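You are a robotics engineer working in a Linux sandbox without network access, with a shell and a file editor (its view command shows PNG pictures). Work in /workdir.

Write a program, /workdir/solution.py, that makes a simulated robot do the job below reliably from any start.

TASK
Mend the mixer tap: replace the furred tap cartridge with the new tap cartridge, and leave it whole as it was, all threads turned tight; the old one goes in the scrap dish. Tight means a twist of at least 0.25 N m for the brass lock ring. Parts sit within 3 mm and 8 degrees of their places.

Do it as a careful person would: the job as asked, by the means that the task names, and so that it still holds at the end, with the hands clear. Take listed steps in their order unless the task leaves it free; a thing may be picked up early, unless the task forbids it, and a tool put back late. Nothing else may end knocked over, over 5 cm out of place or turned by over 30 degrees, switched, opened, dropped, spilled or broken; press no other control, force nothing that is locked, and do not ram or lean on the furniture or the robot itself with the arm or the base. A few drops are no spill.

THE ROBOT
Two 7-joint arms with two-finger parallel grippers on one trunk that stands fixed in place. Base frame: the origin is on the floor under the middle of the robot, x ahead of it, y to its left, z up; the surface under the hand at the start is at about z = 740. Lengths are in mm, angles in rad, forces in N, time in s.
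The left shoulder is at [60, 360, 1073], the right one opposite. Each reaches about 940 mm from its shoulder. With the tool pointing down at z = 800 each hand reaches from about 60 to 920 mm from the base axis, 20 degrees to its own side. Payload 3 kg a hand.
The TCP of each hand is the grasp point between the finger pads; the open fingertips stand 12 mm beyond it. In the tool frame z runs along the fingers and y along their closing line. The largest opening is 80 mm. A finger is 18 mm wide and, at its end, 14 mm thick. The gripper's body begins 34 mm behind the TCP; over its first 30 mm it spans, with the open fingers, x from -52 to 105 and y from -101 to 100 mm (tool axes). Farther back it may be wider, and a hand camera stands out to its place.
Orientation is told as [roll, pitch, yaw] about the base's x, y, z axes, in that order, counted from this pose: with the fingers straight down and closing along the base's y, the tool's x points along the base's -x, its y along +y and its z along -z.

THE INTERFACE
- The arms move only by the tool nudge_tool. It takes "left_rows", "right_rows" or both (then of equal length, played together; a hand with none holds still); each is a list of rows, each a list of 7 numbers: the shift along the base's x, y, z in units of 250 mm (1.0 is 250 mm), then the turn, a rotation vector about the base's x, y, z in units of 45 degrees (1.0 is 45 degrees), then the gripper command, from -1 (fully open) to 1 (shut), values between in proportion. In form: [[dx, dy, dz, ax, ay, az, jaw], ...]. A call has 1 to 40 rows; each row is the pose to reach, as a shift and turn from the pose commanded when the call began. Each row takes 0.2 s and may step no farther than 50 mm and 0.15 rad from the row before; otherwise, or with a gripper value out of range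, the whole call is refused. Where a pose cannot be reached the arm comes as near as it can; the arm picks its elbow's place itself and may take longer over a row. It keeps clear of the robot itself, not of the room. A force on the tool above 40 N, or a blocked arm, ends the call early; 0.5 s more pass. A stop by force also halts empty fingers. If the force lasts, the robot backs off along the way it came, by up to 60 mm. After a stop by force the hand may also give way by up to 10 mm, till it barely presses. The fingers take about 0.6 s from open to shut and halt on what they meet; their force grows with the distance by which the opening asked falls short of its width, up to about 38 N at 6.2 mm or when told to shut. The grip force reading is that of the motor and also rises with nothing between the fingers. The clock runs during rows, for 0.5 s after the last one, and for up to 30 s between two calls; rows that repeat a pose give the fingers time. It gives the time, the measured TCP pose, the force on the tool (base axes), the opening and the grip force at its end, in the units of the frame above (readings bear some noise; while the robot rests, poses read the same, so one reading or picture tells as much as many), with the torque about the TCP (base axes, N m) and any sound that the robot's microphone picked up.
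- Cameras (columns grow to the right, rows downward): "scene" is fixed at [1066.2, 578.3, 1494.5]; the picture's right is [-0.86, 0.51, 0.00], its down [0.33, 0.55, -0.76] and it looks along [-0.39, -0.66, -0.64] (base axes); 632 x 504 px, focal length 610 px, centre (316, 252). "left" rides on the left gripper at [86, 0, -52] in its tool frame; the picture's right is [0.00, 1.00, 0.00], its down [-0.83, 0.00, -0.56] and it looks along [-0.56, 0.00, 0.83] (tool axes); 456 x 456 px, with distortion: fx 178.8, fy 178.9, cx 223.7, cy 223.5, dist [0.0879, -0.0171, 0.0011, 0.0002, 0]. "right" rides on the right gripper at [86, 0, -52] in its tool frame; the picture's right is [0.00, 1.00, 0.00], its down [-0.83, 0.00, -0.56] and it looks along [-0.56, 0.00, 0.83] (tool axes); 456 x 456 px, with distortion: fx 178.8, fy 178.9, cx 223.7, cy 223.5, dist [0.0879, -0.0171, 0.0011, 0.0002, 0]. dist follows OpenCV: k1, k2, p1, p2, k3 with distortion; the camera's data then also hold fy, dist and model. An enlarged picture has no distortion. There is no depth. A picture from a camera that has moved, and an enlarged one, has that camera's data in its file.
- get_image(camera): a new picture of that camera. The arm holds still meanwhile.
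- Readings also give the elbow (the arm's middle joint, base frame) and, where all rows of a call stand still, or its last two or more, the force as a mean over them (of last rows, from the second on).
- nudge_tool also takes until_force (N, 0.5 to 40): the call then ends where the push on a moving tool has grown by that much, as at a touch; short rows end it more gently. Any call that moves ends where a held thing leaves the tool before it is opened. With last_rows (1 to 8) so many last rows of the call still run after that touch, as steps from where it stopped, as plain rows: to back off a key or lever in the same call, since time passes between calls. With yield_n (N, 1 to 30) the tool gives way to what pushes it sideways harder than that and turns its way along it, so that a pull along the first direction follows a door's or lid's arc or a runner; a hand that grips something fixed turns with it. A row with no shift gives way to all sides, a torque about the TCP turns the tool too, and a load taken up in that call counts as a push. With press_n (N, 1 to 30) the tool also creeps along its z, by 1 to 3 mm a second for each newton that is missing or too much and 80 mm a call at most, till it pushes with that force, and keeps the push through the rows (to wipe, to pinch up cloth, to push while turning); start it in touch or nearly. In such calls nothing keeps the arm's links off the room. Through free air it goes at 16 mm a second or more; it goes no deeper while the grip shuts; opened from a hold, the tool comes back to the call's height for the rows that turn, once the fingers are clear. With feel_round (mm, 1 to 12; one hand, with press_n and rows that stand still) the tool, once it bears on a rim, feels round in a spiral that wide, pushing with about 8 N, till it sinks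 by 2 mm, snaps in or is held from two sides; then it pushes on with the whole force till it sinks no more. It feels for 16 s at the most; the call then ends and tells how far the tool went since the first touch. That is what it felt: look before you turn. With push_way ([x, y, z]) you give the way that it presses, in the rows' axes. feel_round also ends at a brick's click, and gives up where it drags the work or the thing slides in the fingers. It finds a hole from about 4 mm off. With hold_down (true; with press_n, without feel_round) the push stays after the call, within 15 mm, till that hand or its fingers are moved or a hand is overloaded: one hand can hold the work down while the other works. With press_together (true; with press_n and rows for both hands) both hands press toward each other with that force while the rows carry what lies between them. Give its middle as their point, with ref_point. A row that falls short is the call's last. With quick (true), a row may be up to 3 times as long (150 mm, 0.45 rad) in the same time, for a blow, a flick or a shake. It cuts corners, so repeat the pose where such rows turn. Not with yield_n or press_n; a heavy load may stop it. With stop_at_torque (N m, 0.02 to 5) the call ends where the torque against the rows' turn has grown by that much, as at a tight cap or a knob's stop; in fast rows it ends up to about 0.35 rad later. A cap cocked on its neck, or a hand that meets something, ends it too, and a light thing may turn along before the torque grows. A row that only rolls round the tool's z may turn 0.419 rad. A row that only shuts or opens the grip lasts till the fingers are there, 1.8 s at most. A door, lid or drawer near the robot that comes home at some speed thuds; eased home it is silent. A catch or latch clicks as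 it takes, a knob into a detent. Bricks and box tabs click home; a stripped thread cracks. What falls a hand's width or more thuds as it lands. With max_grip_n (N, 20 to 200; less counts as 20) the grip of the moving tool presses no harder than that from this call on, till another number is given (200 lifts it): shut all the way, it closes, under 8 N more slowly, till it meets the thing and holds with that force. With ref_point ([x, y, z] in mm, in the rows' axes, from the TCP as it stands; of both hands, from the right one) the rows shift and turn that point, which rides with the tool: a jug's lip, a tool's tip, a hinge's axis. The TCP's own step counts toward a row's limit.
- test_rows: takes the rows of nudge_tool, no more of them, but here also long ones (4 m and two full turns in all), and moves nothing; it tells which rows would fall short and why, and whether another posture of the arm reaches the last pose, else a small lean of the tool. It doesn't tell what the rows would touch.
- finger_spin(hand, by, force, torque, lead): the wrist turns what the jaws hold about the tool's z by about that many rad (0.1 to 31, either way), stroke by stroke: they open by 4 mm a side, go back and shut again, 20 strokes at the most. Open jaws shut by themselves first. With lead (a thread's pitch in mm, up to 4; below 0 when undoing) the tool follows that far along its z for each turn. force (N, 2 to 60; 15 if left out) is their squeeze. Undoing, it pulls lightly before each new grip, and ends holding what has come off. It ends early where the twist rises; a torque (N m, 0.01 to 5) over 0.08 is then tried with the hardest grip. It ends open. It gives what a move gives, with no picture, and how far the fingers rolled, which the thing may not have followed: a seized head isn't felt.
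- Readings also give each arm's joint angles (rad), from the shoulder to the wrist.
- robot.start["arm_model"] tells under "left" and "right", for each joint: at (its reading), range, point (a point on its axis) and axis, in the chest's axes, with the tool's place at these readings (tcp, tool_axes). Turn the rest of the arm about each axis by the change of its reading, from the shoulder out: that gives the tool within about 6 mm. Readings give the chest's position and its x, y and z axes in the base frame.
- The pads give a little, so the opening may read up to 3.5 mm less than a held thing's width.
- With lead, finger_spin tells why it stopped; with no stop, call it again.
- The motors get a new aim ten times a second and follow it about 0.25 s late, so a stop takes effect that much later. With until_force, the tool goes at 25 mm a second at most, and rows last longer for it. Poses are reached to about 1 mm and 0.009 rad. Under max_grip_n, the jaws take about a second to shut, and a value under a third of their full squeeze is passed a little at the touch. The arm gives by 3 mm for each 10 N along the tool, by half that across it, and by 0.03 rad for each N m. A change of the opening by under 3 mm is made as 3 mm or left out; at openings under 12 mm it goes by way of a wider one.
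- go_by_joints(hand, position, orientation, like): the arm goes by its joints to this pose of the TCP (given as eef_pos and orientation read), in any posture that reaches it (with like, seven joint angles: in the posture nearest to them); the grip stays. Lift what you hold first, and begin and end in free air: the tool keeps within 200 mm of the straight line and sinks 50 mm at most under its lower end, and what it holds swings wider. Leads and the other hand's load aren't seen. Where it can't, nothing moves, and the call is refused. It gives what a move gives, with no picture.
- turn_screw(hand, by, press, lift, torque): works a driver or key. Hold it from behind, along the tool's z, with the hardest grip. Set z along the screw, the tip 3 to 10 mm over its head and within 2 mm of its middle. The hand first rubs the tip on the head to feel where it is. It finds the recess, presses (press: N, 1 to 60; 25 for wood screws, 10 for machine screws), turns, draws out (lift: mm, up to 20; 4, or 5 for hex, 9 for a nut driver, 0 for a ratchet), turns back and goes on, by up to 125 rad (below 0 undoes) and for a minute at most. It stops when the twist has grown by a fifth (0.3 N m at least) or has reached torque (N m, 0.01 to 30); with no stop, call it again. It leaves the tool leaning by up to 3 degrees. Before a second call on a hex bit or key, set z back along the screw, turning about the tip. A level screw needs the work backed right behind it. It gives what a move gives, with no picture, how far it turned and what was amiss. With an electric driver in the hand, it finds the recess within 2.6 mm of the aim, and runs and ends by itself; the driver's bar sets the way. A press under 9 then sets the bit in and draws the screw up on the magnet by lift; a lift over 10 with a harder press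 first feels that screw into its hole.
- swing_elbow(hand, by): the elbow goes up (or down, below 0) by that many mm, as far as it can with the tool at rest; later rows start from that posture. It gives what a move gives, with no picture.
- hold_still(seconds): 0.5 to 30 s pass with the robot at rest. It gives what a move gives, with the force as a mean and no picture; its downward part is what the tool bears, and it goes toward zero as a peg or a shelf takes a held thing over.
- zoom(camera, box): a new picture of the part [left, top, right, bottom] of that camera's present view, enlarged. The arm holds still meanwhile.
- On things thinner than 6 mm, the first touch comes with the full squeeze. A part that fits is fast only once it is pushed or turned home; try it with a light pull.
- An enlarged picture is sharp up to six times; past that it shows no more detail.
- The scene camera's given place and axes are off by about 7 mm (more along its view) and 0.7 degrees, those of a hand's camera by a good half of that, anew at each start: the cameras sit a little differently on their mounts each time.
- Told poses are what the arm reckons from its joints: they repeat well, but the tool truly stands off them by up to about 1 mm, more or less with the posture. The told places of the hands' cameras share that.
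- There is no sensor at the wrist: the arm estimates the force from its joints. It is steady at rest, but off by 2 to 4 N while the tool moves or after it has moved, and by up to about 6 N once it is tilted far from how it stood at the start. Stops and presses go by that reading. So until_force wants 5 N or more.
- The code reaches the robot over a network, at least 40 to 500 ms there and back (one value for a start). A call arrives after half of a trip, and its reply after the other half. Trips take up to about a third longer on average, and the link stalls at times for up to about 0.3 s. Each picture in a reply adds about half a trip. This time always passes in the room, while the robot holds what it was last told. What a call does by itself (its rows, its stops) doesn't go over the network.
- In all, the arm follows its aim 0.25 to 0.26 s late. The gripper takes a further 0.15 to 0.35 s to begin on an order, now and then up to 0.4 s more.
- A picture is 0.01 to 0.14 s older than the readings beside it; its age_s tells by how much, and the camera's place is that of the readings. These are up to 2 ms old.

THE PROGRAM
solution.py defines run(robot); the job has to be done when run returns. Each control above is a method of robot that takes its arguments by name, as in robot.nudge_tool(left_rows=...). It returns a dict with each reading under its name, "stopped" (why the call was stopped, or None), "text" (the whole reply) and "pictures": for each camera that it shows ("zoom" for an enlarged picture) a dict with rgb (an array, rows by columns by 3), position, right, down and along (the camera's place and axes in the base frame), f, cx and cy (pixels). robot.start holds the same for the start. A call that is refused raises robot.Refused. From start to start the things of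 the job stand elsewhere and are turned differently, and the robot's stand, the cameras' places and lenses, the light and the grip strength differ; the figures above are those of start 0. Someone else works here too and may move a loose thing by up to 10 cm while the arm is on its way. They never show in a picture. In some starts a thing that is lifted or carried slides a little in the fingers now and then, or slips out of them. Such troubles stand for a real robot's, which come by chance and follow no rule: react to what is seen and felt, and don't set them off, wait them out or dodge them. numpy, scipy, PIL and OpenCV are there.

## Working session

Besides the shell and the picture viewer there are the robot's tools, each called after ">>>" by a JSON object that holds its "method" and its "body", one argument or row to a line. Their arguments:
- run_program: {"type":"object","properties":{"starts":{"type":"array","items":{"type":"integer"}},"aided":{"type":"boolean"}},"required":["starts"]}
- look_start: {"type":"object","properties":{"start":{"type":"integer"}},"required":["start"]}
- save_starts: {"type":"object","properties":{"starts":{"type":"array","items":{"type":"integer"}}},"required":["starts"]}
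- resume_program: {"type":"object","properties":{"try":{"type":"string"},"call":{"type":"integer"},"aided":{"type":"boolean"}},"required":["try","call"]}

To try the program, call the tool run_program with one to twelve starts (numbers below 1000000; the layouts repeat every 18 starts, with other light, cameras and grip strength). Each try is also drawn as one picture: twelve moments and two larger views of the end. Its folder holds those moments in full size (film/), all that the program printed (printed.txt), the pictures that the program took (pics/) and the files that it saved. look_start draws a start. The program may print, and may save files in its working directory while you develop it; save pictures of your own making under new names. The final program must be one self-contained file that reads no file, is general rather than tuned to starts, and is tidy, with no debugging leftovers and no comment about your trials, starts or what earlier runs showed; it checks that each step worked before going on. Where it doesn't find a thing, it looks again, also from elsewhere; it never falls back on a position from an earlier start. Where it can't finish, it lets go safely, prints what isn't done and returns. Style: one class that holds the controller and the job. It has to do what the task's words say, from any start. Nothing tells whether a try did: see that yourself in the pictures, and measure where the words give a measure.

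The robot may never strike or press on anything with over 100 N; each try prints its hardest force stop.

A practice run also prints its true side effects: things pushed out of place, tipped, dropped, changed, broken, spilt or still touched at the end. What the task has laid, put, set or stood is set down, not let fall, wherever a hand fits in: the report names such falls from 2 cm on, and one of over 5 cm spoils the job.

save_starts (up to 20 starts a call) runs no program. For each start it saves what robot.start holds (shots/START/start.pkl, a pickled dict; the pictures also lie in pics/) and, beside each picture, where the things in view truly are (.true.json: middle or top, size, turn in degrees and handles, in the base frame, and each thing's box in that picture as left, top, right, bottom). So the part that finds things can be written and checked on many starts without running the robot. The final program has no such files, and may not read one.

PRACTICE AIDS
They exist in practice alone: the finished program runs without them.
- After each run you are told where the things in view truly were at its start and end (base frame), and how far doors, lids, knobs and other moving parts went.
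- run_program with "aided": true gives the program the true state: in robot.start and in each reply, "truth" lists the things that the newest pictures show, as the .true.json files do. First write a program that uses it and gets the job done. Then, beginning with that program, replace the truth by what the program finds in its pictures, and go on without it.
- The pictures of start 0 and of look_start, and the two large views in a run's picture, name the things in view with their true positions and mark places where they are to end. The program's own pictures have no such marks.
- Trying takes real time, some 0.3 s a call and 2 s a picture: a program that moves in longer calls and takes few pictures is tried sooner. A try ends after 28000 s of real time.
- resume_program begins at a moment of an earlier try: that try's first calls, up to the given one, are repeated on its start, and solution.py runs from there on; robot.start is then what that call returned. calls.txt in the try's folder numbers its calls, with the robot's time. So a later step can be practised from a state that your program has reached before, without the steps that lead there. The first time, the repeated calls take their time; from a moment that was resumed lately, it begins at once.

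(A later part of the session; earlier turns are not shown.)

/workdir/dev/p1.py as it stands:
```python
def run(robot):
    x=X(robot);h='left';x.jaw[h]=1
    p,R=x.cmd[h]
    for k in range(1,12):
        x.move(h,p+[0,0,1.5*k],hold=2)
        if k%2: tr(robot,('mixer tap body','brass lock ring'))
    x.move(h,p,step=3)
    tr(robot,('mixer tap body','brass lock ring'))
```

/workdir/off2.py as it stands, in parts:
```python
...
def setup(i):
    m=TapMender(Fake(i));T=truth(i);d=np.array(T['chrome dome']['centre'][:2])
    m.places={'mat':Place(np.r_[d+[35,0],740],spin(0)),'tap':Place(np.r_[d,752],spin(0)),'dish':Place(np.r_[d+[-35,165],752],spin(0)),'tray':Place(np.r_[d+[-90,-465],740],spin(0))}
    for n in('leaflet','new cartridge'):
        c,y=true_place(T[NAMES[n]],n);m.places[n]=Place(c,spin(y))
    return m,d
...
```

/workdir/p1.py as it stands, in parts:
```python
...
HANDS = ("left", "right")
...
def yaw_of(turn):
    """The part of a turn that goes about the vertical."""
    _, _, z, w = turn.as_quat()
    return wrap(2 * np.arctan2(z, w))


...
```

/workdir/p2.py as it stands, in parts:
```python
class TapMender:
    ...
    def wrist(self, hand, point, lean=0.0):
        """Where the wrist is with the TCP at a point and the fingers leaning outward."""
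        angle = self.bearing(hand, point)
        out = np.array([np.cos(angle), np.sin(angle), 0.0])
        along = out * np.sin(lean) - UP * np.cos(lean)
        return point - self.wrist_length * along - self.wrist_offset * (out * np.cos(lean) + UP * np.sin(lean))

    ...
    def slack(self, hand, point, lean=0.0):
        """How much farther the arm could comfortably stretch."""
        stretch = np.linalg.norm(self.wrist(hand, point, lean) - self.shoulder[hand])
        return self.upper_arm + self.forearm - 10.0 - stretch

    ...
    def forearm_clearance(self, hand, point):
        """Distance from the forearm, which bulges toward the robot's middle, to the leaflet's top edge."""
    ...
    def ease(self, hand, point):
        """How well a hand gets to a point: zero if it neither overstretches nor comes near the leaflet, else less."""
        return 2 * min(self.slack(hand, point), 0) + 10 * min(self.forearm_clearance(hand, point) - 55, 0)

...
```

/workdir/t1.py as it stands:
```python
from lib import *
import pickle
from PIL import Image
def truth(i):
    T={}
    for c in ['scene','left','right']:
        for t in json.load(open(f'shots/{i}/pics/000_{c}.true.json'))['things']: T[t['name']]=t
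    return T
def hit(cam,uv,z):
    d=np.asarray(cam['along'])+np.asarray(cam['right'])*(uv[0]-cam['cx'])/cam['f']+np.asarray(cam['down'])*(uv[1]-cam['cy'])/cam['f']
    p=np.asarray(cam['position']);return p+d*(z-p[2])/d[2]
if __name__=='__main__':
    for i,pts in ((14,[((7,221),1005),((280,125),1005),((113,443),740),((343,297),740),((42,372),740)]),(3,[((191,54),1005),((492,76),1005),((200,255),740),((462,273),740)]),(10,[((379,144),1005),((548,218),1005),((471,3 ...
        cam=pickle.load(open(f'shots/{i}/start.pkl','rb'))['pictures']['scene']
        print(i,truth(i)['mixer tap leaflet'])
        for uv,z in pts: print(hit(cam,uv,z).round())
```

```bash
cd /workdir && sed -n 480,1100p p2.py | tail -c +29001; cat dev.py; cat lab.py; cat mk.sh mklab.sh mkfinal.py lv.sh
```

```text
    self.park(self.take_turn(hand))

    def persist(self, step, *names):
        """Does a step, starting it afresh after each mishap; returns whether it got done."""
        for attempt in range(ATTEMPTS):
            try:
                if attempt:
                    self.regroup()
                step(*names)
                return True
            except Exception as mishap:
                print("Mishap:", mishap, self.robot.n, type(mishap).__name__ * (type(mishap) != RuntimeError), end=" | ")
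        return False

    def finish(self):
        self.regroup()
        for hand in sorted(HANDS, key=lambda hand: self.tcp(hand)[2]):
            self.withdraw(hand)

    def unload(self):
        """Lowers whatever a hand still holds till it rests on something, and lets go."""
        for hand in HANDS:
            if self.held[hand]:
                self.nudge(hand, UP * (TABLE_Z + FINGERTIP - self.tcp(hand)[2]), pace=10.0, until_force=6.0)
                self.let_go(hand)
                self.rise(hand, 100)

    def mend(self):
        steps = [("finding the things", self.get_bearings)]
        steps += [(f"taking the {name} off", self.take_off, name) for name in ("lever", "dome", "ring")]
        steps += [("scrapping the old cartridge", self.scrap, "old cartridge")]
        steps += [(f"fitting the {name}", self.fit, name) for name in ("new cartridge", "ring", "dome", "lever")]
        steps += [("making sure that the old cartridge is still in the dish", self.scrap, "old cartridge")]
        while steps and self.persist(*steps[0][1:]):
            del steps[0]
        if not self.persist(self.finish):
            self.persist(self.unload)
        print("Not done: " + ", ".join(step[0] for step in steps) if steps else "The tap is mended.")


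import json, traceback, pickle
NAMES={'lever':'tap lever','dome':'chrome dome','ring':'brass lock ring','old cartridge':'furred tap cartridge','new cartridge':'new tap cartridge','dish':'scrap dish','tap':'mixer tap body','leaflet':'mixer tap leaflet','tray':'ironing tray'}
class Proxy:
    def __init__(s,r):
        s.r=r;s.start=r.start;s.Refused=r.Refused;s.n=0;s.log=open('log.txt','w');s.truth={};s.fresh={};s.take(r.start);s.meta=[];s.last=r.start;s.drop=None
    def take(s,rep):
        t=rep.get('truth')
        if isinstance(t,dict): t=t['things']
        if t is not None and rep.get('pictures'): s.fresh={x['name']:x for x in t}
        for x in t or []: s.truth[x['name']]=x
        return t
    def __getattr__(s,name):
        def f(**kw):
            if name=='nudge_tool' and s.drop is not None:
                key='left_rows' if 'left_rows' in kw else 'right_rows';rows=kw[key];k=int(s.drop[0]*len(rows))
                rows=[r[:6]+[r[6] if i<k else 1-(s.drop[1]+14)/40] for i,r in enumerate(rows[:k+3])]
                r1=s.r.nudge_tool(**{key:rows});s.n+=1
                if DROPS: print('DROP',s.drop[2],s.n,end=' | ')
                print(s.n,'DROP',s.drop,file=s.log)
                kw={key:[[0,0,0,0,0,0,1]]};rep=dict(s.r.nudge_tool(**kw));rep['stopped']='left the tool';s.drop=None
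            else: rep=getattr(s.r,name)(**kw)
            s.n+=1;t=s.take(rep)
            st='/'.join(fr.name for fr in traceback.extract_stack()[:-1] if fr.name not in('run','mend','<module>','nudge','picture','look','persist','<genexpr>') and 'solution' in fr.filename)
            if name=='finger_spin':
                s.last=rep;print('spin',rep.get('fingers rolled'),rep['stopped'] is not None,end=' | ')
            if name=='nudge_tool':
                s.last=rep
                h='left' if 'left_rows' in kw else 'right';r=np.array(kw[h+'_rows'][-1])
                ex=[t[:170] for t in rep['text'].split('\n') if not t.startswith(('left_','right_','chest','time','right joints','left joints'))]
                print(s.n,rep['time'],st,h[0],len(kw[h+'_rows']),(r[:3]*250).round(1).tolist(),round(r[5]*np.pi/4,2),{k:v for k,v in kw.items() if 'rows' not in k} or '','->',rep[h+'_eef_pos'],rep[h+'_orientation'],'F',rep[h+'_ft_force'],'Tz',rep[h+'_torque'][2],'w',rep[h+'_gripper_width'],'g',rep[h+'_grip_force'],'el',rep[h+'_elbow'][2],ex or '',file=s.log,flush=True)
                for e in ex:
                    if 'leant' in e or 'thud' in e or 'crack' in e or 'left the' in e or 'knock' in e: print('!!',s.n,st,e[:70],end=' | ')
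            else:
                print(s.n,st,name,kw,file=s.log,flush=True)
                if name in('zoom','get_image'):
                    s.meta.append(dict(n=s.n,st=st,kw=kw,tag=None,now={k:v for k,v in s.last.items() if k.startswith(('left_','right_'))},truth=t))
                    if t: print('      ',[(x['name'][:7],x.get('centre',x.get('top')),x.get('yaw'),x.get('tilt')) for x in t if x['name'] in NAMES.values()],file=s.log,flush=True)
            return rep
        return f
def true_place(t,name):
    c=np.array(t['centre'],float);c[2]=t['foot_top_z'][0];y=np.radians(t['yaw']-90)
    c-=spin(y).apply([{'lever':26.5,'tap':27.4,'leaflet':-96.5}.get(name,0),0,0])
    return c,y+(np.pi/2 if name=='tray' else 0)
SEED=0
DROPS={}
class Dev(TapMender):
    def nudge(s,hand,shift=(0,0,0),turn=(0,0,0),**kw):
        name=s.held[hand]
        if not hasattr(s,'rng'): s.rng=np.random.default_rng(int(s.robot.start['pictures']['scene']['rgb'].sum())+SEED);s.left=dict(DROPS)
        if name and name not in s.fitted and 'until_force' not in kw and np.linalg.norm(shift)>45 and s.left.get(name,0)>0 and s.rng.random()<(0.45 if 'old' in name else 0.25):
            s.left[name]-=1;s.robot.drop=(s.rng.random()*0.7,PARTS[name].width,name)
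        return super().nudge(hand,shift,turn,**kw)
    def note(s,kind,hand,name,score,res,view):
        r=s.robot;t=r.fresh.get(NAMES.get(name)) or r.truth.get(NAMES.get(name));old='' if NAMES.get(name) in r.fresh else ' (old truth)'
        m=r.meta[-1];m['tag']=kind+' '+name;m['fix']=s.mount_error[hand].tolist();m['score']=float(score);m['fitted']=list(s.fitted)
        line=f'{r.n} NOTE {kind} {name} {score:.2f} ';bad=False
        if kind=='height':
            res,tu=res;best=max(res);line+=f'lift {best[1]} turned {np.degrees(tu):.1f} '+' '.join(f'{f[0]*100:.0f}' for f in res)
            if t: line+=f" true {t['foot_top_z'][0]-PARTS[name].seat} {t['yaw']}{old}"
            bad=best[1]>1.6 or abs(tu)>0.05
        elif kind=='hand':
            line+=f'slide {res[0]:.1f} tilt {np.degrees(res[1]):.1f}'
            if t: line+=f" true {s.tcp(hand)[2]-(t['centre'][2]-t['size'][2]/2+PARTS[name].hold):.1f} tilt {t['tilt']}{old}"
            bad=abs(res[0])>2 or abs(res[1])>0.06
        else:
            m['place']=[res.foot.tolist(),res.turn.as_rotvec().tolist()]
            line+=f'{res.foot.round(1)} yaw {np.degrees(yaw_of(res.turn)):.1f} up {res.turn.apply(UP)[2]:.1f}'
            if t:
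                c,y=true_place(t,name);e=(res.foot-c)[:2];ey=np.degrees(wrap(yaw_of(res.turn)-y,2*np.pi if name=='lever' else np.pi/2 if name=='dish' else np.pi)) if name not in('dome','ring') else 0
                line+=f' err {e.round(1)} {ey:.1f}{old}';bad=(abs(e).max()>(2.2 if kind in('top','calibrate') else 10) or abs(ey)>6) and (kind!='recognise' or score>LOOKS[name].score) and not t['tilt']>20
            if kind=='calibrate': line+=f' fix {view[:3].round(1)}'
        print(line,file=r.log,flush=True)
        if bad: print(line[:150],end=' | ')
def run(robot):
    r=Proxy(robot);m=Dev(r)
    try: m.mend()
    except Exception as e:
        print('FAIL',repr(e),r.n);traceback.print_exc(file=r.log);r.log.flush();r.get_image(camera='scene')
    json.dump(r.meta,open('meta.json','w'))
    print('time',m.now['time'],'calls',r.n)


class Lab(Dev):
    def true(s,name):
        t=s.robot.truth.get(NAMES[name]);return f"{np.int32(t['centre']-s.on_axis(0)).tolist()}t{t['tilt']}"
    def note(s,*a):
        import io,contextlib
        with contextlib.redirect_stdout(io.StringIO()): super().note(*a)
    def persist(s,step,*names):
        s.mish=[]
        for attempt in range(9):
            try:
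                if attempt: s.regroup()
                step(*names);return True
            except Exception as e:
                if type(e)!=RuntimeError: traceback.print_exc(file=s.robot.log);s.mish.append('EXC')
                s.mish.append(('' if 'cannot be gripped' in str(e) else str(e).replace('the ','').replace(names[0] if names else '','').replace('cannot be ','no').strip()[:12])+str(s.robot.n));print(s.robot.n,'MISHAP',e,file=s.robot.log)
        return False
    def drop(s,name,rng):
        s.take_off(name);hand,_=s.fetch(name);a=s.tcp(hand);b=s.on_axis(CARRY_Z)
        s.travel(hand,np.r_[a[:2],CARRY_Z],s.yaw(hand));a=s.tcp(hand)
        k=rng.random()*0.55
        if rng.random()<0.5: s.travel(hand,b,0.0);a,b=b,a;k+=0.25
        s.robot.drop=(k,PARTS[name].width,name)
        try: s.go(hand,b,0.0)
        except RuntimeError: pass
        s.robot.drop=None
    def recover(s,name):
        s.take_off(name);s.park(s.fetch(name)[0])
    def shove(s,name,middle,axis=None):
        s.mish.append('S' if axis is None else 'T');print(s.robot.n,'SHOVE',name,np.int32(middle-s.on_axis(0)),s.true(name),file=s.robot.log)
        ok=super().shove(name,middle,axis);s.mish[-1]+='' if ok else '!';return ok
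    def shots(s,name):
        for hand in HANDS:
            s.take_turn(hand)
            for point,_,_ in s.surveys[hand]:
                s.travel(hand,point,0.0);s.look(hand);s.robot.meta[-1]['tag']='post '+name
                t=s.robot.fresh.get(NAMES[name])
                if t:
                    s.look(hand,np.array(t['centre']),1.2*LOOKS[name].radius+25);m=s.robot.meta[-1];m['tag']='true '+name;m['fix']=s.mount_error[hand].tolist()
    def mend(s):
        rng=np.random.default_rng(int(s.robot.start['pictures']['scene']['rgb'].sum())+SEED)
        s.persist(s.get_bearings)
        for name in ('lever','dome','ring'): s.persist(s.take_off,name)
        s.persist(s.scrap,'old cartridge')
        alive=list(PARTS);out=[]
        for i in range(NDROP):
            if not alive: break
            name=alive[rng.choice(len(alive),p=(w:=np.array([0.5 if 'cart' in a else 1.3 if a=='lever' else 1 for a in alive]))/w.sum())]
            if not s.persist(s.drop,name,rng): out.append(f'{name} nodrop {s.mish}');alive.remove(name);continue
            n=s.robot.n;s.regroup();hand=min(HANDS,key=s.is_withdrawn);s.travel(hand,s.surveys[hand][0][0],0.0);s.look(hand);tr=s.true(name)
            print(n,'LAB',name,tr,file=s.robot.log)
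            ok=s.persist(s.recover,name);out.append(f"{n} {name[:5]} {tr} {'ok' if ok else 'FAIL'} {' '.join(s.mish)}")
            if not ok:
                alive.remove(name);s.persist(s.finish);s.persist(s.shots,name)
                if name in s.fitted: s.fitted.remove(name)
                t=s.robot.truth.get(NAMES[name])
                if t['centre'][2]>700: break
            elif 'old cartridge' in alive: s.persist(s.scrap,'old cartridge')
        print('\n'+' | '.join(out))
NDROP=6
Dev=Lab
#!/bin/bash
cat p1.py p2.py dev.py > solution.py && python3 -m py_compile solution.py && python3 -m pyflakes solution.py 2>/dev/null; true
#!/bin/bash
cat p1.py p2.py dev.py lab.py > solution.py && python3 -m py_compile solution.py && python3 -m pyflakes solution.py 2>/dev/null; true
import re
s=open('p1.py').read()+open('p2.py').read()
s=re.sub(r'^ *self\.note\(.*\n','',s,flags=re.M)
s=re.sub(r'^ *(if stopped: )?print\((name, "pressed"|"turned").*\n','',s,flags=re.M)
s=re.sub(r'print\("Mishap:", mishap, .*','print("Mishap:", mishap)',s)
s+='\n\ndef run(robot):\n    TapMender(robot).mend()\n'
open('solution.py','w').write(s)
compile(s,'solution.py','exec')
print(len(s.split('\n')),'lines; long:',[i+1 for i,l in enumerate(s.split('\n')) if len(l)>120]);print(re.findall(r'print\(.*',s))
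#!/bin/bash
# lv.sh run from to
grep -v '^      ' runs/$1/log.txt | awk -v a=$2 -v b=$3 '$1>=a && $1<=b' | grep -v -E 'zoom|get_image' | sed -E -e 's/^([0-9]+) [0-9.]+ ([a-z_]+\/)*([a-z_]+\/[a-z_]+) /\1 \3 /' -e 's/stopped in row ([0-9]+) \([a-z]+ hand\): /STOP\1 /' -e "s/the force on the tool changed by as much.*/touch/" -e 's/, /,/g' | cut -c1-${4:-230}
```

```bash
cd /workdir && ls runs/039_start402 runs/039_start402/film; ls runs/039_start402/pics | wc -l; cat runs/039_start402/printed.txt; head -c 1500 runs/039_start402/calls.txt; wc -l runs/039_start402/calls.txt; ls runs/039_start402/pics | tr '\n' ' ' | head -c 3000
```

```text
runs/039_start402:
calls.txt
film
film.png
pics
printed.txt
solution.py

runs/039_start402/film:
00_0s.png
01_23s.png
02_50s.png
03_90s.png
04_113s.png
05_144s.png
06_179s.png
07_222s.png
08_273s.png
09_380s.png
10_481s.png
11_597s.png
402
Mishap: the lever slipped out of the fingers
Mishap: the dome slipped out of the fingers
Mishap: the fingers missed the dome
Mishap: the fingers missed the dome
Mishap: the fingers missed the dome
Mishap: the fingers missed the dome
Mishap: the fingers missed the dome
Mishap: the fingers missed the dome
Mishap: the fingers missed the dome
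Mishap: the fingers missed the dome
Mishap: the fingers missed the dome
Mishap: the left hand was stopped: stopped in row 4 (left hand): the arm was blocked; the commanded pose is now the measured one
Mishap: the right hand was stopped: stopped in row 4 (right hand): the arm was blocked (forearm on something outside); the commanded pose is now the measured one
Not done: taking the dome off, taking the ring off, scrapping the old cartridge, fitting the new cartridge, fitting the ring, fitting the dome, fitting the lever, making sure that the old cartridge is still in the dish
1 2.2 s nudge_tool
2 4.0 s nudge_tool
3 4.0 s zoom
4 4.2 s zoom
5 7.0 s zoom
6 7.1 s zoom
7 10.1 s nudge_tool
8 11.1 s nudge_tool
9 11.2 s zoom
10 11.9 s zoom
11 12.0 s zoom
12 14.8 s nudge_tool
13 14.9 s zoom
14 17.1 s nudge_tool
15 17.1 s zoom
16 19.1 s nudge_tool
17 19.2 s zoom
18 21.2 s nudge_tool
19 21.3 s zoom
20 23.0 s nudge_tool
21 24.2 s nudge_tool
22 24.3 s zoom
23 25.2 s zoom
24 25.4 s zoom
25 27.6 s zoom
26 27.7 s zoom
27 28.7 s zoom
28 28.9 s zoom
29 33.2 s nudge_tool
30 33.3 s zoom
31 35.1 s nudge_tool
32 35.2 s zoom
33 38.6 s nudge_tool
34 38.7 s zoom
35 38.8 s zoom
36 38.9 s zoom
37 43.9 s nudge_tool
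38 44.8 s nudge_tool
39 44.9 s zoom
40 46.3 s nudge_tool
41 46.4 s zoom
42 48.4 s nudge_tool
43 48.5 s zoom
44 49.7 s nudge_tool
45 49.8 s zoom
46 51.8 s nudge_tool
47 51.9 s zoom
48 53.5 s nudge_tool
49 54.4 s nudge_tool
50 54.5 s zoom
51 56.3 s nudge_tool
52 56.4 s zoom
53 58.6 s nudge_tool
54 58.7 s zoom
55 62.0 s nudge_tool
56 63.2 s nudge_tool
57 64.0 s nudge_tool
58 64.7 s nudge_tool
59 64.8 s zoom
60 65.5 s zoom
61 66.2 s zoom
62 68.1 s nudge_tool
63 68.9 s nudge_tool
64 71.1 s nudge_tool
65 72.8 s nudge_tool
66 75.5 s nudge_tool
67 76.7 s nudge_tool
68 77.7 s nudge_tool
69 78.4 s nudge_tool
70 78.5 s zoom
71 79.3 s zoom
72 84.3 s nudge_tool
73 85.9 s nudge_tool
74 86.3 s nudge_tool
75 88.0 s nudge_tool
76 90.2 s nudge_tool
77 91.7 s nudge_tool
78 92.9 s nudge_tool
79 95.3 s nudge_tool
80 95.4 s zoom
81 95.5 s zoom
82 98.6 s nudge_tool
83 99.9 s nudge_tool
454 runs/039_start402/calls.txt
000_left.json 000_left.png 000_right.json 000_right.png 000_scene.json 000_scene.png 003_zoom.json 003_zoom.png 004_zoom.json 004_zoom.png 005_zoom.json 005_zoom.png 007_zoom.json 007_zoom.png 010_zoom.json 010_zoom.png 011_zoom.json 011_zoom.png 012_zoom.json 012_zoom.png 015_zoom.json 015_zoom.png 018_zoom.json 018_zoom.png 020_zoom.json 020_zoom.png 022_zoom.json 022_zoom.png 026_zoom.json 026_zoom.png 027_zoom.json 027_zoom.png 028_zoom.json 028_zoom.png 029_zoom.json 029_zoom.png 030_zoom.json 030_zoom.png 031_zoom.json 031_zoom.png 033_zoom.json 033_zoom.png 035_zoom.json 035_zoom.png 038_zoom.json 038_zoom.png 040_zoom.json 040_zoom.png 041_zoom.json 041_zoom.png 042_zoom.json 042_zoom.png 046_zoom.json 046_zoom.png 048_zoom.json 048_zoom.png 050_zoom.json 050_zoom.png 053_zoom.json 053_zoom.png 055_zoom.json 055_zoom.png 058_zoom.json 058_zoom.png 061_zoom.json 061_zoom.png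 063_zoom.json 063_zoom.png 069_zoom.json 069_zoom.png 070_zoom.json 070_zoom.png 071_zoom.json 071_zoom.png 082_zoom.json 082_zoom.png 083_zoom.json 083_zoom.png 095_zoom.json 095_zoom.png 096_zoom.json 096_zoom.png 099_zoom.json 099_zoom.png 100_zoom.json 100_zoom.png 102_zoom.json 102_zoom.png 111_zoom.json 111_zoom.png 112_zoom.json 112_zoom.png 120_zoom.json 120_zoom.png 121_zoom.json 121_zoom.png 124_zoom.json 124_zoom.png 125_zoom.json 125_zoom.png 127_zoom.json 127_zoom.png 130_zoom.json 130_zoom.png 132_zoom.json 132_zoom.png 134_zoom.json 134_zoom.png 138_zoom.json 138_zoom.png 139_zoom.json 139_zoom.png 140_zoom.json 140_zoom.png 150_zoom.json 150_zoom.png 151_zoom.json 151_zoom.png 154_zoom.json 154_zoom.png 155_zoom.json 155_zoom.png 157_zoom.json 157_zoom.png 159_zoom.json 159_zoom.png 162_zoom.json 162_zoom.png 164_zoom.json 164_zoom.png 168_zoom.json 168_zoom.png 169_zoom.json 169_zoom.png 171_zoom.json 171_zoom.png 181_zoom.json 181_zoom.png 182_zoom.json 182_zoom.png 184_zoom.json 184_zoom.png 185_zoom.json 185_zoom.png 187_zoom.json 187_zoom.png 190_zoom.json 190_zoom.png 192_zoom.json 192_zoom.png 194_zoom.json 194_zoom.png 197_zoom.json 197_zoom.png 198_zoom.json 198_zoom.png 199_zoom.json 199_zoom.png 210_zoom.json 210_zoom.png 211_zoom.json 211_zoom.png 212_zoom.json 212_zoom.png 214_zoom.json 214_zoom.png 215_zoom.json 215_zoom.png 217_zoom.json 217_zoom.png 219_zoom.json 219_zoom.png 222_zoom.json 222_zoom.png 224_zoom.json 224_zoom.png 227_zoom.json 227_zoom.png 228_zoom.json 228_zoom.png 229_zoom.json 229_zoom.png 239_zoom.json 239_zoom.png 240_zoom.json 240_zoom.png 242_zoom.json 242_zoom.png 243_zoom.json 243_zoom.png 245_zoom.json 245_zoom.png 248_zoom.json 248_zoom.png 250_zoom.json 250_zoom.png 252_zoom.json 252_zoom.png 253_zoom.json 253_zoom.png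 257_zoom.json 257_zoom.png 258_zoom.json 258_zoom.png 259_zoom.json 259_zoom.png 268_zoom.json 268_zoom.png 269_zoom.json 269_zoom.png 272_zoom.json 272_zoom.png 273_zoom.json 273_zoom.png 275_zoom.json 275_zoom.png 277_zoom.json 277_zoom.png 279_zoom.json 279_zoom.png 281_zoom.json 281_zoom.png
```

```bash
cd /workdir && cat runs/039_start413/printed.txt; wc -l runs/039_start413/calls.txt; ls runs/039_start413/pics/*.png | xargs -n1 basename | tr '\n' ' ' | head -c 4000; cat runs/039_start400/printed.txt
```

```text
Mishap: the new cartridge slipped out of the fingers
Mishap: the new cartridge cannot be gripped as it lies
Mishap: the new cartridge does not sit right
Mishap: the new cartridge does not sit right
Mishap: the dome slipped out of the fingers
Mishap: the dome slipped out of the fingers
Mishap: the old cartridge cannot be gripped as it lies
Mishap: the old cartridge is nowhere to be seen
Mishap: the old cartridge cannot be gripped as it lies
Mishap: the old cartridge is nowhere to be seen
Mishap: the old cartridge cannot be gripped as it lies
Mishap: the old cartridge is nowhere to be seen
Mishap: the old cartridge cannot be gripped as it lies
Mishap: the old cartridge is nowhere to be seen
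Mishap: the old cartridge cannot be gripped as it lies
Mishap: the old cartridge is nowhere to be seen
Mishap: the old cartridge cannot be gripped as it lies
Mishap: the old cartridge is nowhere to be seen
Not done: making sure that the old cartridge is still in the dish
704 runs/039_start413/calls.txt
000_left.png 000_right.png 000_scene.png 003_zoom.png 004_zoom.png 005_zoom.png 007_zoom.png 011_zoom.png 013_zoom.png 015_zoom.png 018_zoom.png 020_zoom.png 024_zoom.png 025_zoom.png 026_zoom.png 027_zoom.png 028_zoom.png 029_zoom.png 031_zoom.png 033_zoom.png 036_zoom.png 038_zoom.png 039_zoom.png 040_zoom.png 044_zoom.png 046_zoom.png 049_zoom.png 051_zoom.png 053_zoom.png 057_zoom.png 059_zoom.png 062_zoom.png 065_zoom.png 067_zoom.png 068_zoom.png 077_zoom.png 078_zoom.png 089_zoom.png 090_zoom.png 091_zoom.png 100_zoom.png 101_zoom.png 113_zoom.png 114_zoom.png 115_zoom.png 150_zoom.png 151_zoom.png 161_zoom.png 162_zoom.png 163_zoom.png 172_zoom.png 178_zoom.png 179_zoom.png 187_zoom.png 199_zoom.png 200_zoom.png 205_zoom.png 209_zoom.png 211_zoom.png 213_zoom.png 215_zoom.png 217_zoom.png 219_zoom.png 220_zoom.png 222_zoom.png 224_zoom.png 225_zoom.png 227_zoom.png 228_zoom.png 231_zoom.png 233_zoom.png 235_zoom.png 237_zoom.png 239_zoom.png 241_zoom.png 242_zoom.png 243_zoom.png 246_zoom.png 247_zoom.png 248_zoom.png 249_zoom.png 250_zoom.png 252_zoom.png 257_zoom.png 267_zoom.png 274_zoom.png 278_zoom.png 280_zoom.png 282_zoom.png 285_zoom.png 287_zoom.png 291_zoom.png 292_zoom.png 293_zoom.png 295_zoom.png 296_zoom.png 297_zoom.png 302_zoom.png 310_zoom.png 311_zoom.png 312_zoom.png 330_zoom.png 331_zoom.png 332_zoom.png 336_zoom.png 337_zoom.png 338_zoom.png 346_zoom.png 353_zoom.png 362_zoom.png 363_zoom.png 364_zoom.png 381_zoom.png 382_zoom.png 383_zoom.png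 387_zoom.png 388_zoom.png 389_zoom.png 397_zoom.png 404_zoom.png 413_zoom.png 414_zoom.png 415_zoom.png 431_zoom.png 432_zoom.png 433_zoom.png 436_zoom.png 446_zoom.png 447_zoom.png 448_zoom.png 486_zoom.png 487_zoom.png 488_zoom.png 491_zoom.png 503_zoom.png 504_zoom.png 508_zoom.png 521_zoom.png 522_zoom.png 527_zoom.png 551_zoom.png 558_zoom.png 567_zoom.png 568_zoom.png 569_zoom.png 581_zoom.png 582_zoom.png 587_zoom.png 588_zoom.png 589_zoom.png 593_zoom.png 601_zoom.png 602_zoom.png 603_zoom.png 613_zoom.png 614_zoom.png 615_zoom.png 618_zoom.png 622_zoom.png 623_zoom.png 630_zoom.png 632_zoom.png 634_zoom.png 636_zoom.png 637_zoom.png 639_zoom.png 641_zoom.png 645_zoom.png 646_zoom.png 654_zoom.png 656_zoom.png 658_zoom.png 659_zoom.png 662_zoom.png 664_zoom.png 666_zoom.png 671_zoom.png 672_zoom.png 679_zoom.png 681_zoom.png 683_zoom.png 685_zoom.png 688_zoom.png 689_zoom.png 691_zoom.png 695_zoom.png 696_zoom.png 703_zoom.png 705_zoom.png 707_zoom.png 709_zoom.png 711_zoom.png 712_zoom.png 714_zoom.png 718_zoom.png 719_zoom.png 727_zoom.png 729_zoom.png 731_zoom.png 733_zoom.png 735_zoom.png 736_zoom.png 738_zoom.png 742_zoom.png 743_zoom.png 750_zoom.png 752_zoom.png 754_zoom.png 755_zoom.png 758_zoom.png 759_zoom.png 761_zoom.png 763_zoom.png Mishap: the lever does not sit right
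The tap is mended.
```

```bash
cd /workdir && cat > mont.py <<'EOF'
import sys,cv2,numpy as np
run=sys.argv[1];ids=sys.argv[2].split(',');cols=int(sys.argv[3]) if len(sys.argv)>3 else 4;sz=int(sys.argv[4]) if len(sys.argv)>4 else 380
ims=[]
for i in ids:
    im=cv2.imread(f'runs/{run}/pics/{int(i):03d}_zoom.png');im=cv2.resize(im,(sz,sz));cv2.putText(im,i,(5,22),0,0.8,(0,255,255),2);ims.append(im)
while len(ims)%cols: ims.append(np.zeros_like(ims[0]))
cv2.imwrite('tmp/a.png',np.vstack([np.hstack(ims[i:i+cols]) for i in range(0,len(ims),cols)]))
EOF
python3 mont.py 039_start402 120,121,124,125,127,130,132,134,138,139,140,150 4
```

```text
(no output)
```

View /workdir/tmp/a.png

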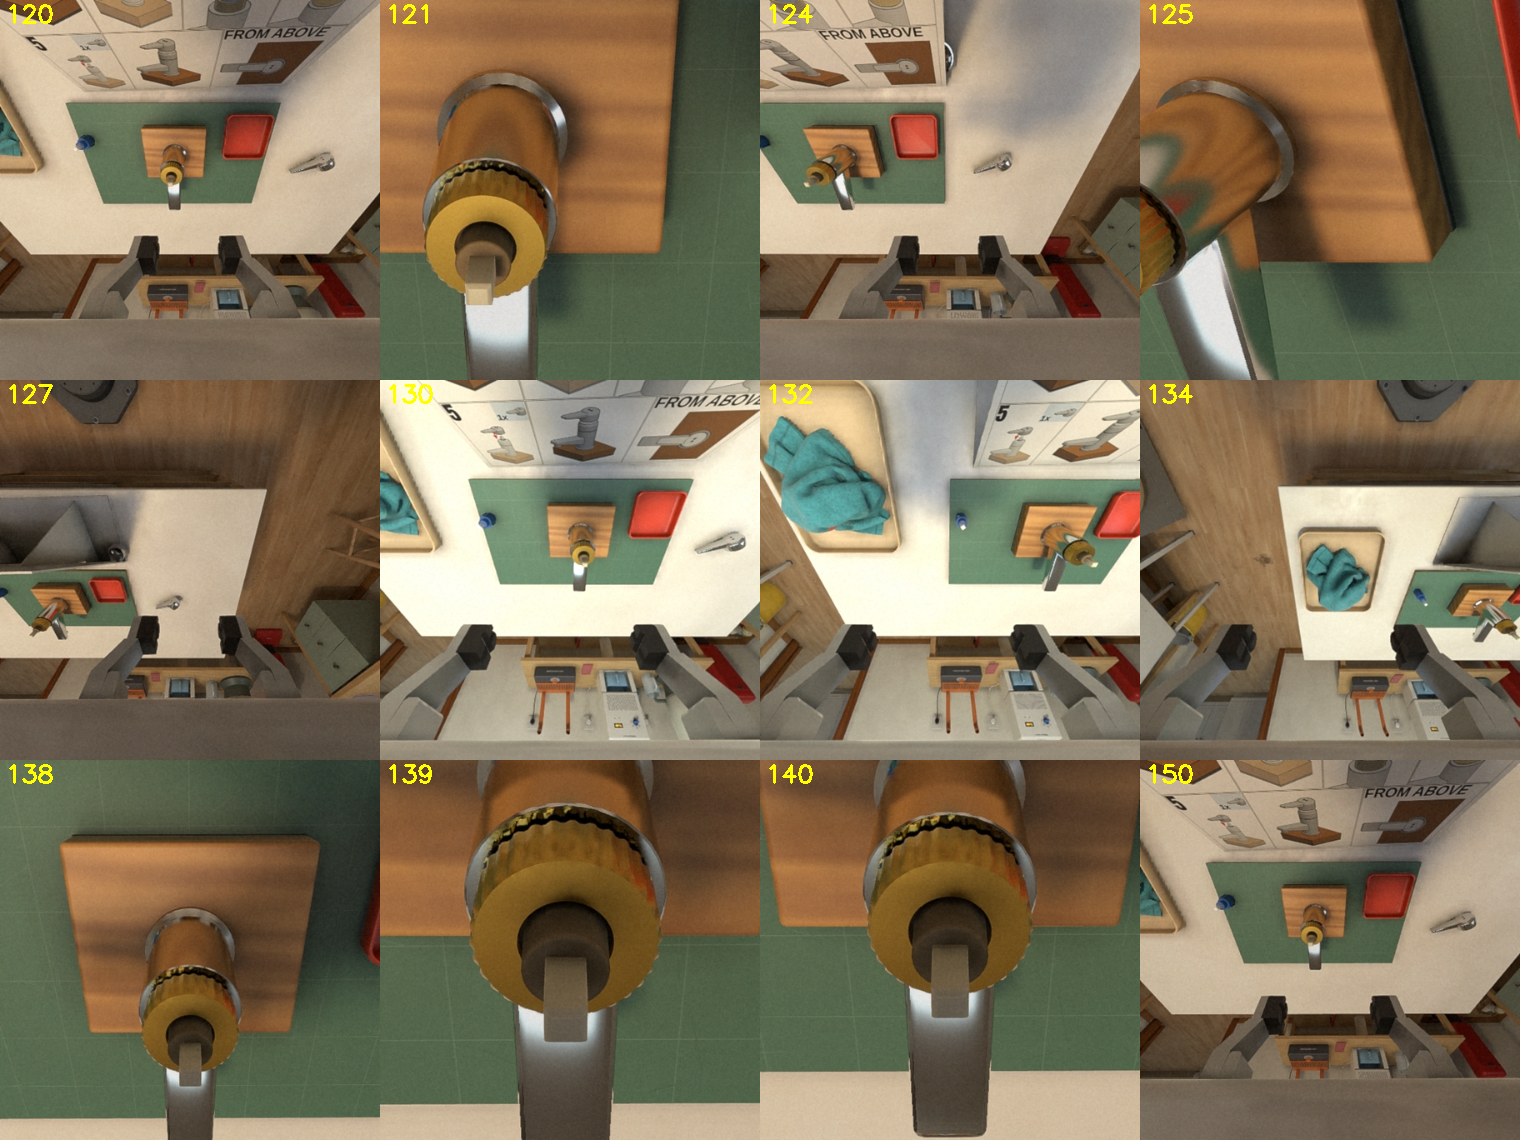

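```bash
cd /workdir && python3 mont.py 039_start413 199,200,205,209,211,213,215,217,219,220,222,224,225,227,228,231,233,235,237,239,241,242,243,246,247,248,249,250,252,257 6 260
```

```text
(no output)
```

View /workdir/tmp/a.png

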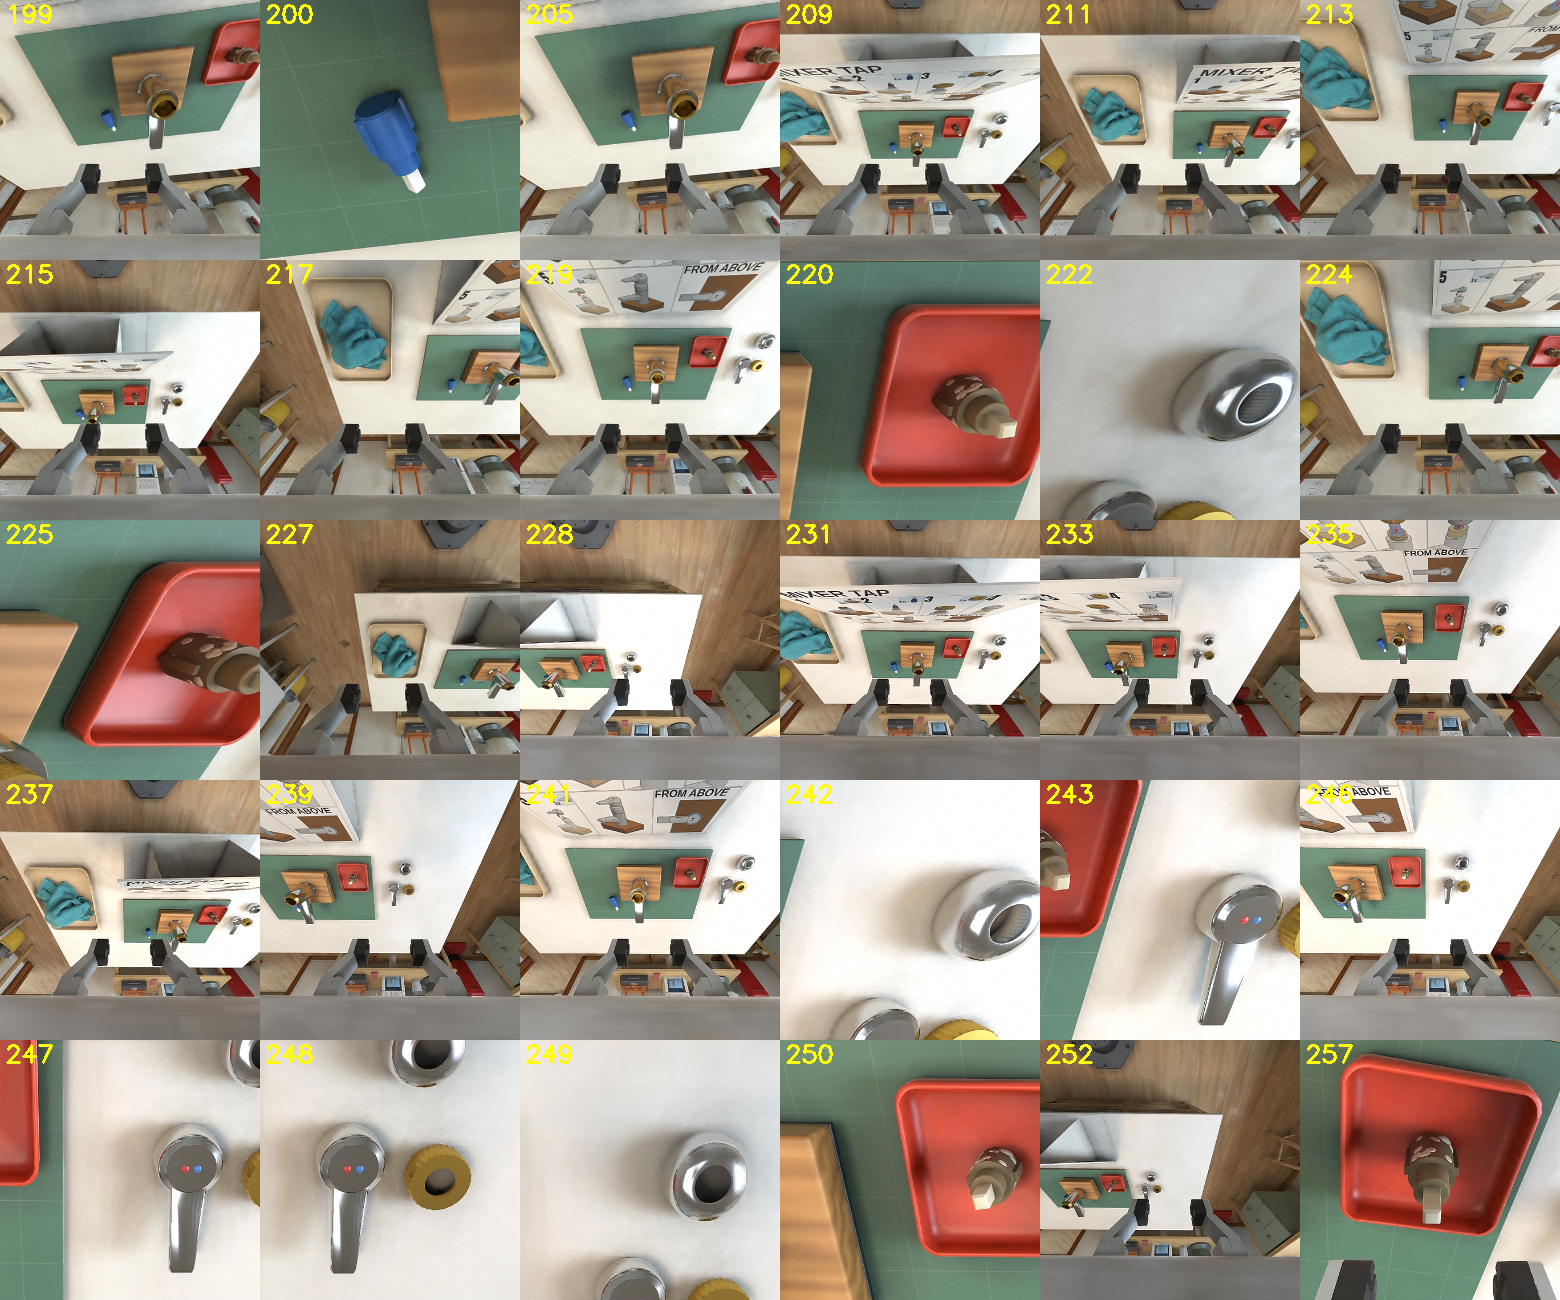

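```bash
cd /workdir && cat off2.py; cat off6.py | head -40; ls shots | head -30
```

```text
"offline planner harness"
import pickle,sys,time
exec(open('p1.py').read()+open('p2.py').read()+open('dev.py').read())
from t1 import truth
class Fake:
    def __init__(s,i): s.start=pickle.load(open(f'shots/{i}/start.pkl','rb'))
def setup(i):
    m=TapMender(Fake(i));T=truth(i);d=np.array(T['chrome dome']['centre'][:2])
    m.places={'mat':Place(np.r_[d+[35,0],740],spin(0)),'tap':Place(np.r_[d,752],spin(0)),'dish':Place(np.r_[d+[-35,165],752],spin(0)),'tray':Place(np.r_[d+[-90,-465],740],spin(0))}
    for n in('leaflet','new cartridge'):
        c,y=true_place(T[NAMES[n]],n);m.places[n]=Place(c,spin(y))
    return m,d
if __name__=='__main__':
  for i in range(18):
    m,d=setup(i);t=time.time();main='left' if m.slack('left',m.on_axis(932.))>=0 else 'right';out=[]
    for n in('lever','dome','ring'):
        m.fitted.remove(n)
        try: p=m.places[n]=m.free_place(main,n);out.append((n,(p.foot-np.r_[d,0]).round().astype(int).tolist(),round(yaw_of(p.turn),1),round(m.forearm_clearance(main,p.foot+UP*13.5)),round(m.grip_yaw(main,n,p),1)))
        except RuntimeError as e: out.append(str(e))
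    p=m.places['new cartridge']
    try: y=m.grip_yaw('right','new cartridge',p);out.append(('cart',round(y,2),round(wrap(y-yaw_of(p.turn),np.pi),2)))
    except RuntimeError as e: out.append(str(e))
    print(i,main[0],str(out).replace('np.float64',''),round(time.time()-t,1))
from off2 import *
m,d=setup(13)
m.places['lever']=Place(np.array([742.-26,-156,752]),spin(-0.2));m.places['dome']=Place(np.array([644.,-189,752]),spin(0))
p=np.r_[d+[94,-42],760.]
for st in ((48, 4), (48, 21), (-8, 13), (-18, 13)):
    S=list(m.level_strokes(p,*st));sk=height_map(m.places,2.)
    fit=[(s[1][:2]-d,s[2],y,t) for s in S for t in (0,.45) for y in COMPASS if hand_fits(sk,np.linspace(s[1],s[1]+s[2],12),tilted(y,t),0)]
    print(st,len(S),len(fit),m.best_push(S))
s=np.r_[d+[94,-60],777.]
for t in (0.3,.45,.6):
  turn=tilted(np.pi/2,t);fingers = [(x, side * y, FINGERTIP) for x, side, y in product((-9, 9), (-1, 1), (0, 14))]
  P=s+(turn*TOOL_DOWN).apply(fingers+HAND_BODY);bad=P[:,2]<=heights_at(sk,P);print(t,np.int32(P[bad]-np.r_[d,0])[:5].tolist())
m,d=setup(2)
for h in HANDS: print(h,[round(m.slack(h,np.array([894,58,z]),l)) for z in (765,812,965) for l in (0,.3,.6)],m.forearm_clearance(h,np.array([894,58,765.])))
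0
1
10
11
12
13
14
15
16
17
18
19
2
20
21
22
23
24
25
26
27
28
29
3
30
31
32
33
34
35
```

```bash
cd /workdir && cat > off7.py <<'EOF'
from off2 import *
for i in range(18):
    m,d=setup(i);print(i,d.round(),m.places['leaflet'].foot.round(),round(yaw_of(m.places['leaflet'].turn),2),m.places['new cartridge'].foot.round())
m,d=setup(17)
print(m.upper_arm,m.forearm,m.wrist_length,m.wrist_offset,m.shoulder)
p=np.array([861,-63,765.])
for h in HANDS:
    print(h,[round(m.slack(h,p,l)) for l in (0,.2,.3,.4,.5,.6)],m.forearm_clearance(h,p),m.ease(h,p),m.wrist(h,p).round())
EOF
python3 off7.py; grep -n "blocked" runs/0[23]*/log.txt | cut -c1-330 | head -20
```

```text
0 [774.  40.] [644.  61. 740.] -0.05 [ 690. -108.  752.]
1 [774.  40.] [635.  72. 740.] -0.05 [ 688. -104.  752.]
2 [624.  40.] [486.  21. 740.] -0.03 [ 629. -156.  752.]
3 [724. -60.] [598. -57. 740.] 0.0 [ 722. -263.  752.]
4 [724.  40.] [590.  40. 740.] 0.0 [ 675. -164.  752.]
5 [674.  90.] [542.  95. 740.] -0.03 [618. -42. 752.]
6 [774.  40.] [644.  65. 740.] 0.02 [ 748. -164.  752.]
7 [724.  90.] [587.  78. 740.] -0.05 [648. -97. 752.]
8 [624. -60.] [ 498. -101.  740.] -0.02 [ 708. -177.  752.]
9 [724.  40.] [597.  36. 740.] 0.02 [749. -71. 752.]
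10 [724. -60.] [590. -42. 740.] 0.0 [ 715. -218.  752.]
11 [674.  90.] [552.  86. 740.] 0.0 [ 688. -101.  752.]
12 [774. -60.] [650. -25. 740.] 0.0 [ 683. -282.  752.]
13 [674. -10.] [536.  14. 740.] 0.02 [ 575. -132.  752.]
14 [724. -60.] [588. -90. 740.] -0.05 [ 653. -169.  752.]
15 [624. -10.] [490. -10. 740.] 0.0 [ 524. -205.  752.]
16 [674.  90.] [538.  47. 740.] -0.05 [ 608. -194.  738.]
17 [774.  40.] [635.  28. 740.] 0.03 [ 787. -139.  752.]
326.64393458320944 392.71415813540517 206.96856 88.03990669876016 {'left': array([  59.9,  360.2, 1072.9]), 'right': array([  59.9, -359.8, 1072.9])}
left [-115, -79, -63, -50, -39, -31] 14.879786277363838 -630.8391191571232 [783. -22. 972.]
right [-64, -28, -13, 0, 11, 19] 15.653772719774265 -520.5303932004374 [778. -94. 972.]
runs/032_start342/log.txt:355:250 435.1 scrap/set_down/lower r 10 [-0.0, -0.0, -28.0] 0.0 {'until_force': 6.0} -> [741.4, 208.3, 801.5] [0.384, -0.429, -0.084] F [0.2, -0.6, 1.7] Tz -0.1 w 16.4 g 39.4 el 1037.8 ['the right forearm leant on something, up to 50 N', 'hardest press of base, trunk or arm so far: 40 N', 'stops so far:
runs/038_start378/log.txt:620:452 769.9 scrap/take_for_dish/pick_up/close_in/move l 1 [0.0, 0.0, -36.0] 0.0  -> [741.7, -124.9, 802.2] [-0.164, -0.155, 0.174] F [0.9, -0.1, 2.3] Tz -0.06 w 41.4 g 0.1 el 1081.8 ['the left forearm leant on something, up to 20 N', 'stops so far: 1', 'stopped in row 1 (left hand): the arm was blocke
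runs/038_start378/log.txt:634:464 MISHAP the left hand was stopped: stopped in row 1 (left hand): the arm was blocked (forearm on something outside); the commanded pose is now the measured one
runs/038_start378/log.txt:654:479 834.4 scrap/take_for_dish/pick_up/close_in/move l 1 [0.0, 0.0, -36.0] 0.0  -> [709.5, -122.5, 789.5] [0.056, 0.075, 3.142] F [1.0, 0.5, 1.7] Tz 0.05 w 41.4 g 0.1 el 1092.8 ['the left forearm leant on something, up to 19 N', 'stops so far: 2', 'stopped in row 1 (left hand): the arm was blocked; t
runs/038_start378/log.txt:670:493 MISHAP the left hand was stopped: stopped in row 1 (left hand): the arm was blocked; the commanded pose is now the measured one
runs/038_start378/log.txt:692:510 900.2 scrap/take_for_dish/pick_up/close_in/lower l 8 [-0.0, -0.0, -22.0] 0.0 {'until_force': 6.0} -> [714.5, -124.1, 789.6] [0.07, 0.085, -3.082] F [0.6, 0.3, 1.6] Tz -0.02 w 41.4 g 0.1 el 1087.1 ['the left forearm leant on something, up to 41 N', 'hardest press of base, trunk or arm so far: 40 
runs/038_start378/log.txt:693:511 901.7 scrap/take_for_dish/pick_up/close_in/lower l 8 [-0.0, -0.0, -23.7] 0.0 {'until_force': 6.0} -> [717.7, -124.7, 790.0] [0.08, 0.092, -3.077] F [1.5, 0.6, 1.9] Tz -0.02 w 41.4 g 0.1 el 1085.0 ['the left forearm leant on something, up to 29 N', 'hardest press of base, trunk or arm so far: 40 
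runs/038_start378/log.txt:728:539 966.8 scrap/take_for_dish/pick_up/close_in/move l 1 [0.0, 0.0, -36.0] -0.0  -> [713.3, -141.5, 799.6] [0.134, 0.091, -2.873] F [3.2, -0.4, 1.8] Tz 0.08 w 41.4 g 0.1 el 1092.1 ['the left forearm leant on something, up to 20 N', 'hardest press of base, trunk or arm so far: 40 N', 'stops so far: 5'
runs/038_start378/log.txt:744:553 MISHAP the left hand was stopped: stopped in row 1 (left hand): the arm was blocked (forearm on something outside); the commanded pose is now the measured one
runs/038_start395/log.txt:779:561 1010.6 recover/fetch/pick_up/close_in/lower l 8 [-0.0, -0.0, -22.0] 0.0 {'until_force': 6.0} -> [739.0, -137.7, 809.8] [-0.237, -0.065, 0.685] F [-1.0, 0.7, 0.9] Tz 0.02 w 40.3 g 0.0 el 1084.0 ['the left forearm leant on something, up to 34 N', 'stops so far: 1', 'stopped in row 8 (left hand): t
runs/038_start395/log.txt:780:562 1012.4 recover/fetch/pick_up/close_in/lower l 5 [-0.0, -0.0, -13.8] 0.0 {'until_force': 6.0} -> [744.4, -138.2, 810.8] [-0.257, -0.065, 0.693] F [-1.0, 1.1, 0.7] Tz -0.09 w 40.3 g 0.5 el 1078.1 ['the left forearm leant on something, up to 45 N', 'hardest press of base, trunk or arm so far: 45 N'
runs/038_start395/log.txt:864:625 1137.9 recover/fetch/pick_up/close_in/lower l 8 [-0.0, -0.0, -22.0] 0.0 {'until_force': 6.0} -> [749.5, -111.3, 789.1] [-0.229, 0.054, 1.147] F [-0.2, -0.2, 0.8] Tz -0.02 w 40.3 g 0.0 el 1082.0 ['the left forearm leant on something, up to 32 N', 'hardest press of base, trunk or arm so far: 45 N'
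runs/038_start395/log.txt:865:626 1139.3 recover/fetch/pick_up/close_in/lower l 8 [-0.0, -0.0, -23.2] 0.0 {'until_force': 6.0} -> [753.9, -111.8, 790.9] [-0.239, 0.059, 1.15] F [-0.5, -0.1, 1.3] Tz 0.08 w 40.4 g 0.4 el 1078.0 ['the left forearm leant on something, up to 32 N', 'hardest press of base, trunk or arm so far: 45 N', 
runs/038_start395/log.txt:899:653 1204.6 recover/fetch/pick_up/close_in/lower l 8 [-0.0, -0.0, -22.0] 0.0 {'until_force': 6.0} -> [718.7, -111.2, 780.3] [-0.08, -0.007, 0.841] F [-0.9, -0.6, -0.3] Tz -0.02 w 37.3 g 0.0 el 1079.9 ['the left forearm leant on something, up to 44 N', 'hardest press of base, trunk or arm so far: 45 N
runs/038_start395/log.txt:900:654 1206.3 recover/fetch/pick_up/close_in/lower l 5 [-0.0, -0.0, -14.4] 0.0 {'until_force': 6.0} -> [723.8, -112.7, 781.5] [-0.099, -0.002, 0.85] F [-0.2, -0.6, -0.4] Tz 0.17 w 37.3 g 0.1 el 1073.9 ['the left forearm leant on something, up to 43 N', 'hardest press of base, trunk or arm so far: 45 N'
runs/038_start395/log.txt:1029:746 1395.1 recover/fetch/pick_up/close_in/move l 1 [0.0, 0.0, -36.0] -0.0  -> [734.6, -134.5, 800.4] [-0.246, 0.012, 1.004] F [-0.1, 0.1, 1.5] Tz -0.11 w 42.2 g 0.1 el 1088.0 ['the left forearm leant on something, up to 11 N', 'hardest press of base, trunk or arm so far: 45 N', 'stops so far: 8, th
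runs/038_start395/log.txt:1043:758 MISHAP the left hand was stopped: stopped in row 1 (left hand): the arm was blocked; the commanded pose is now the measured one
```

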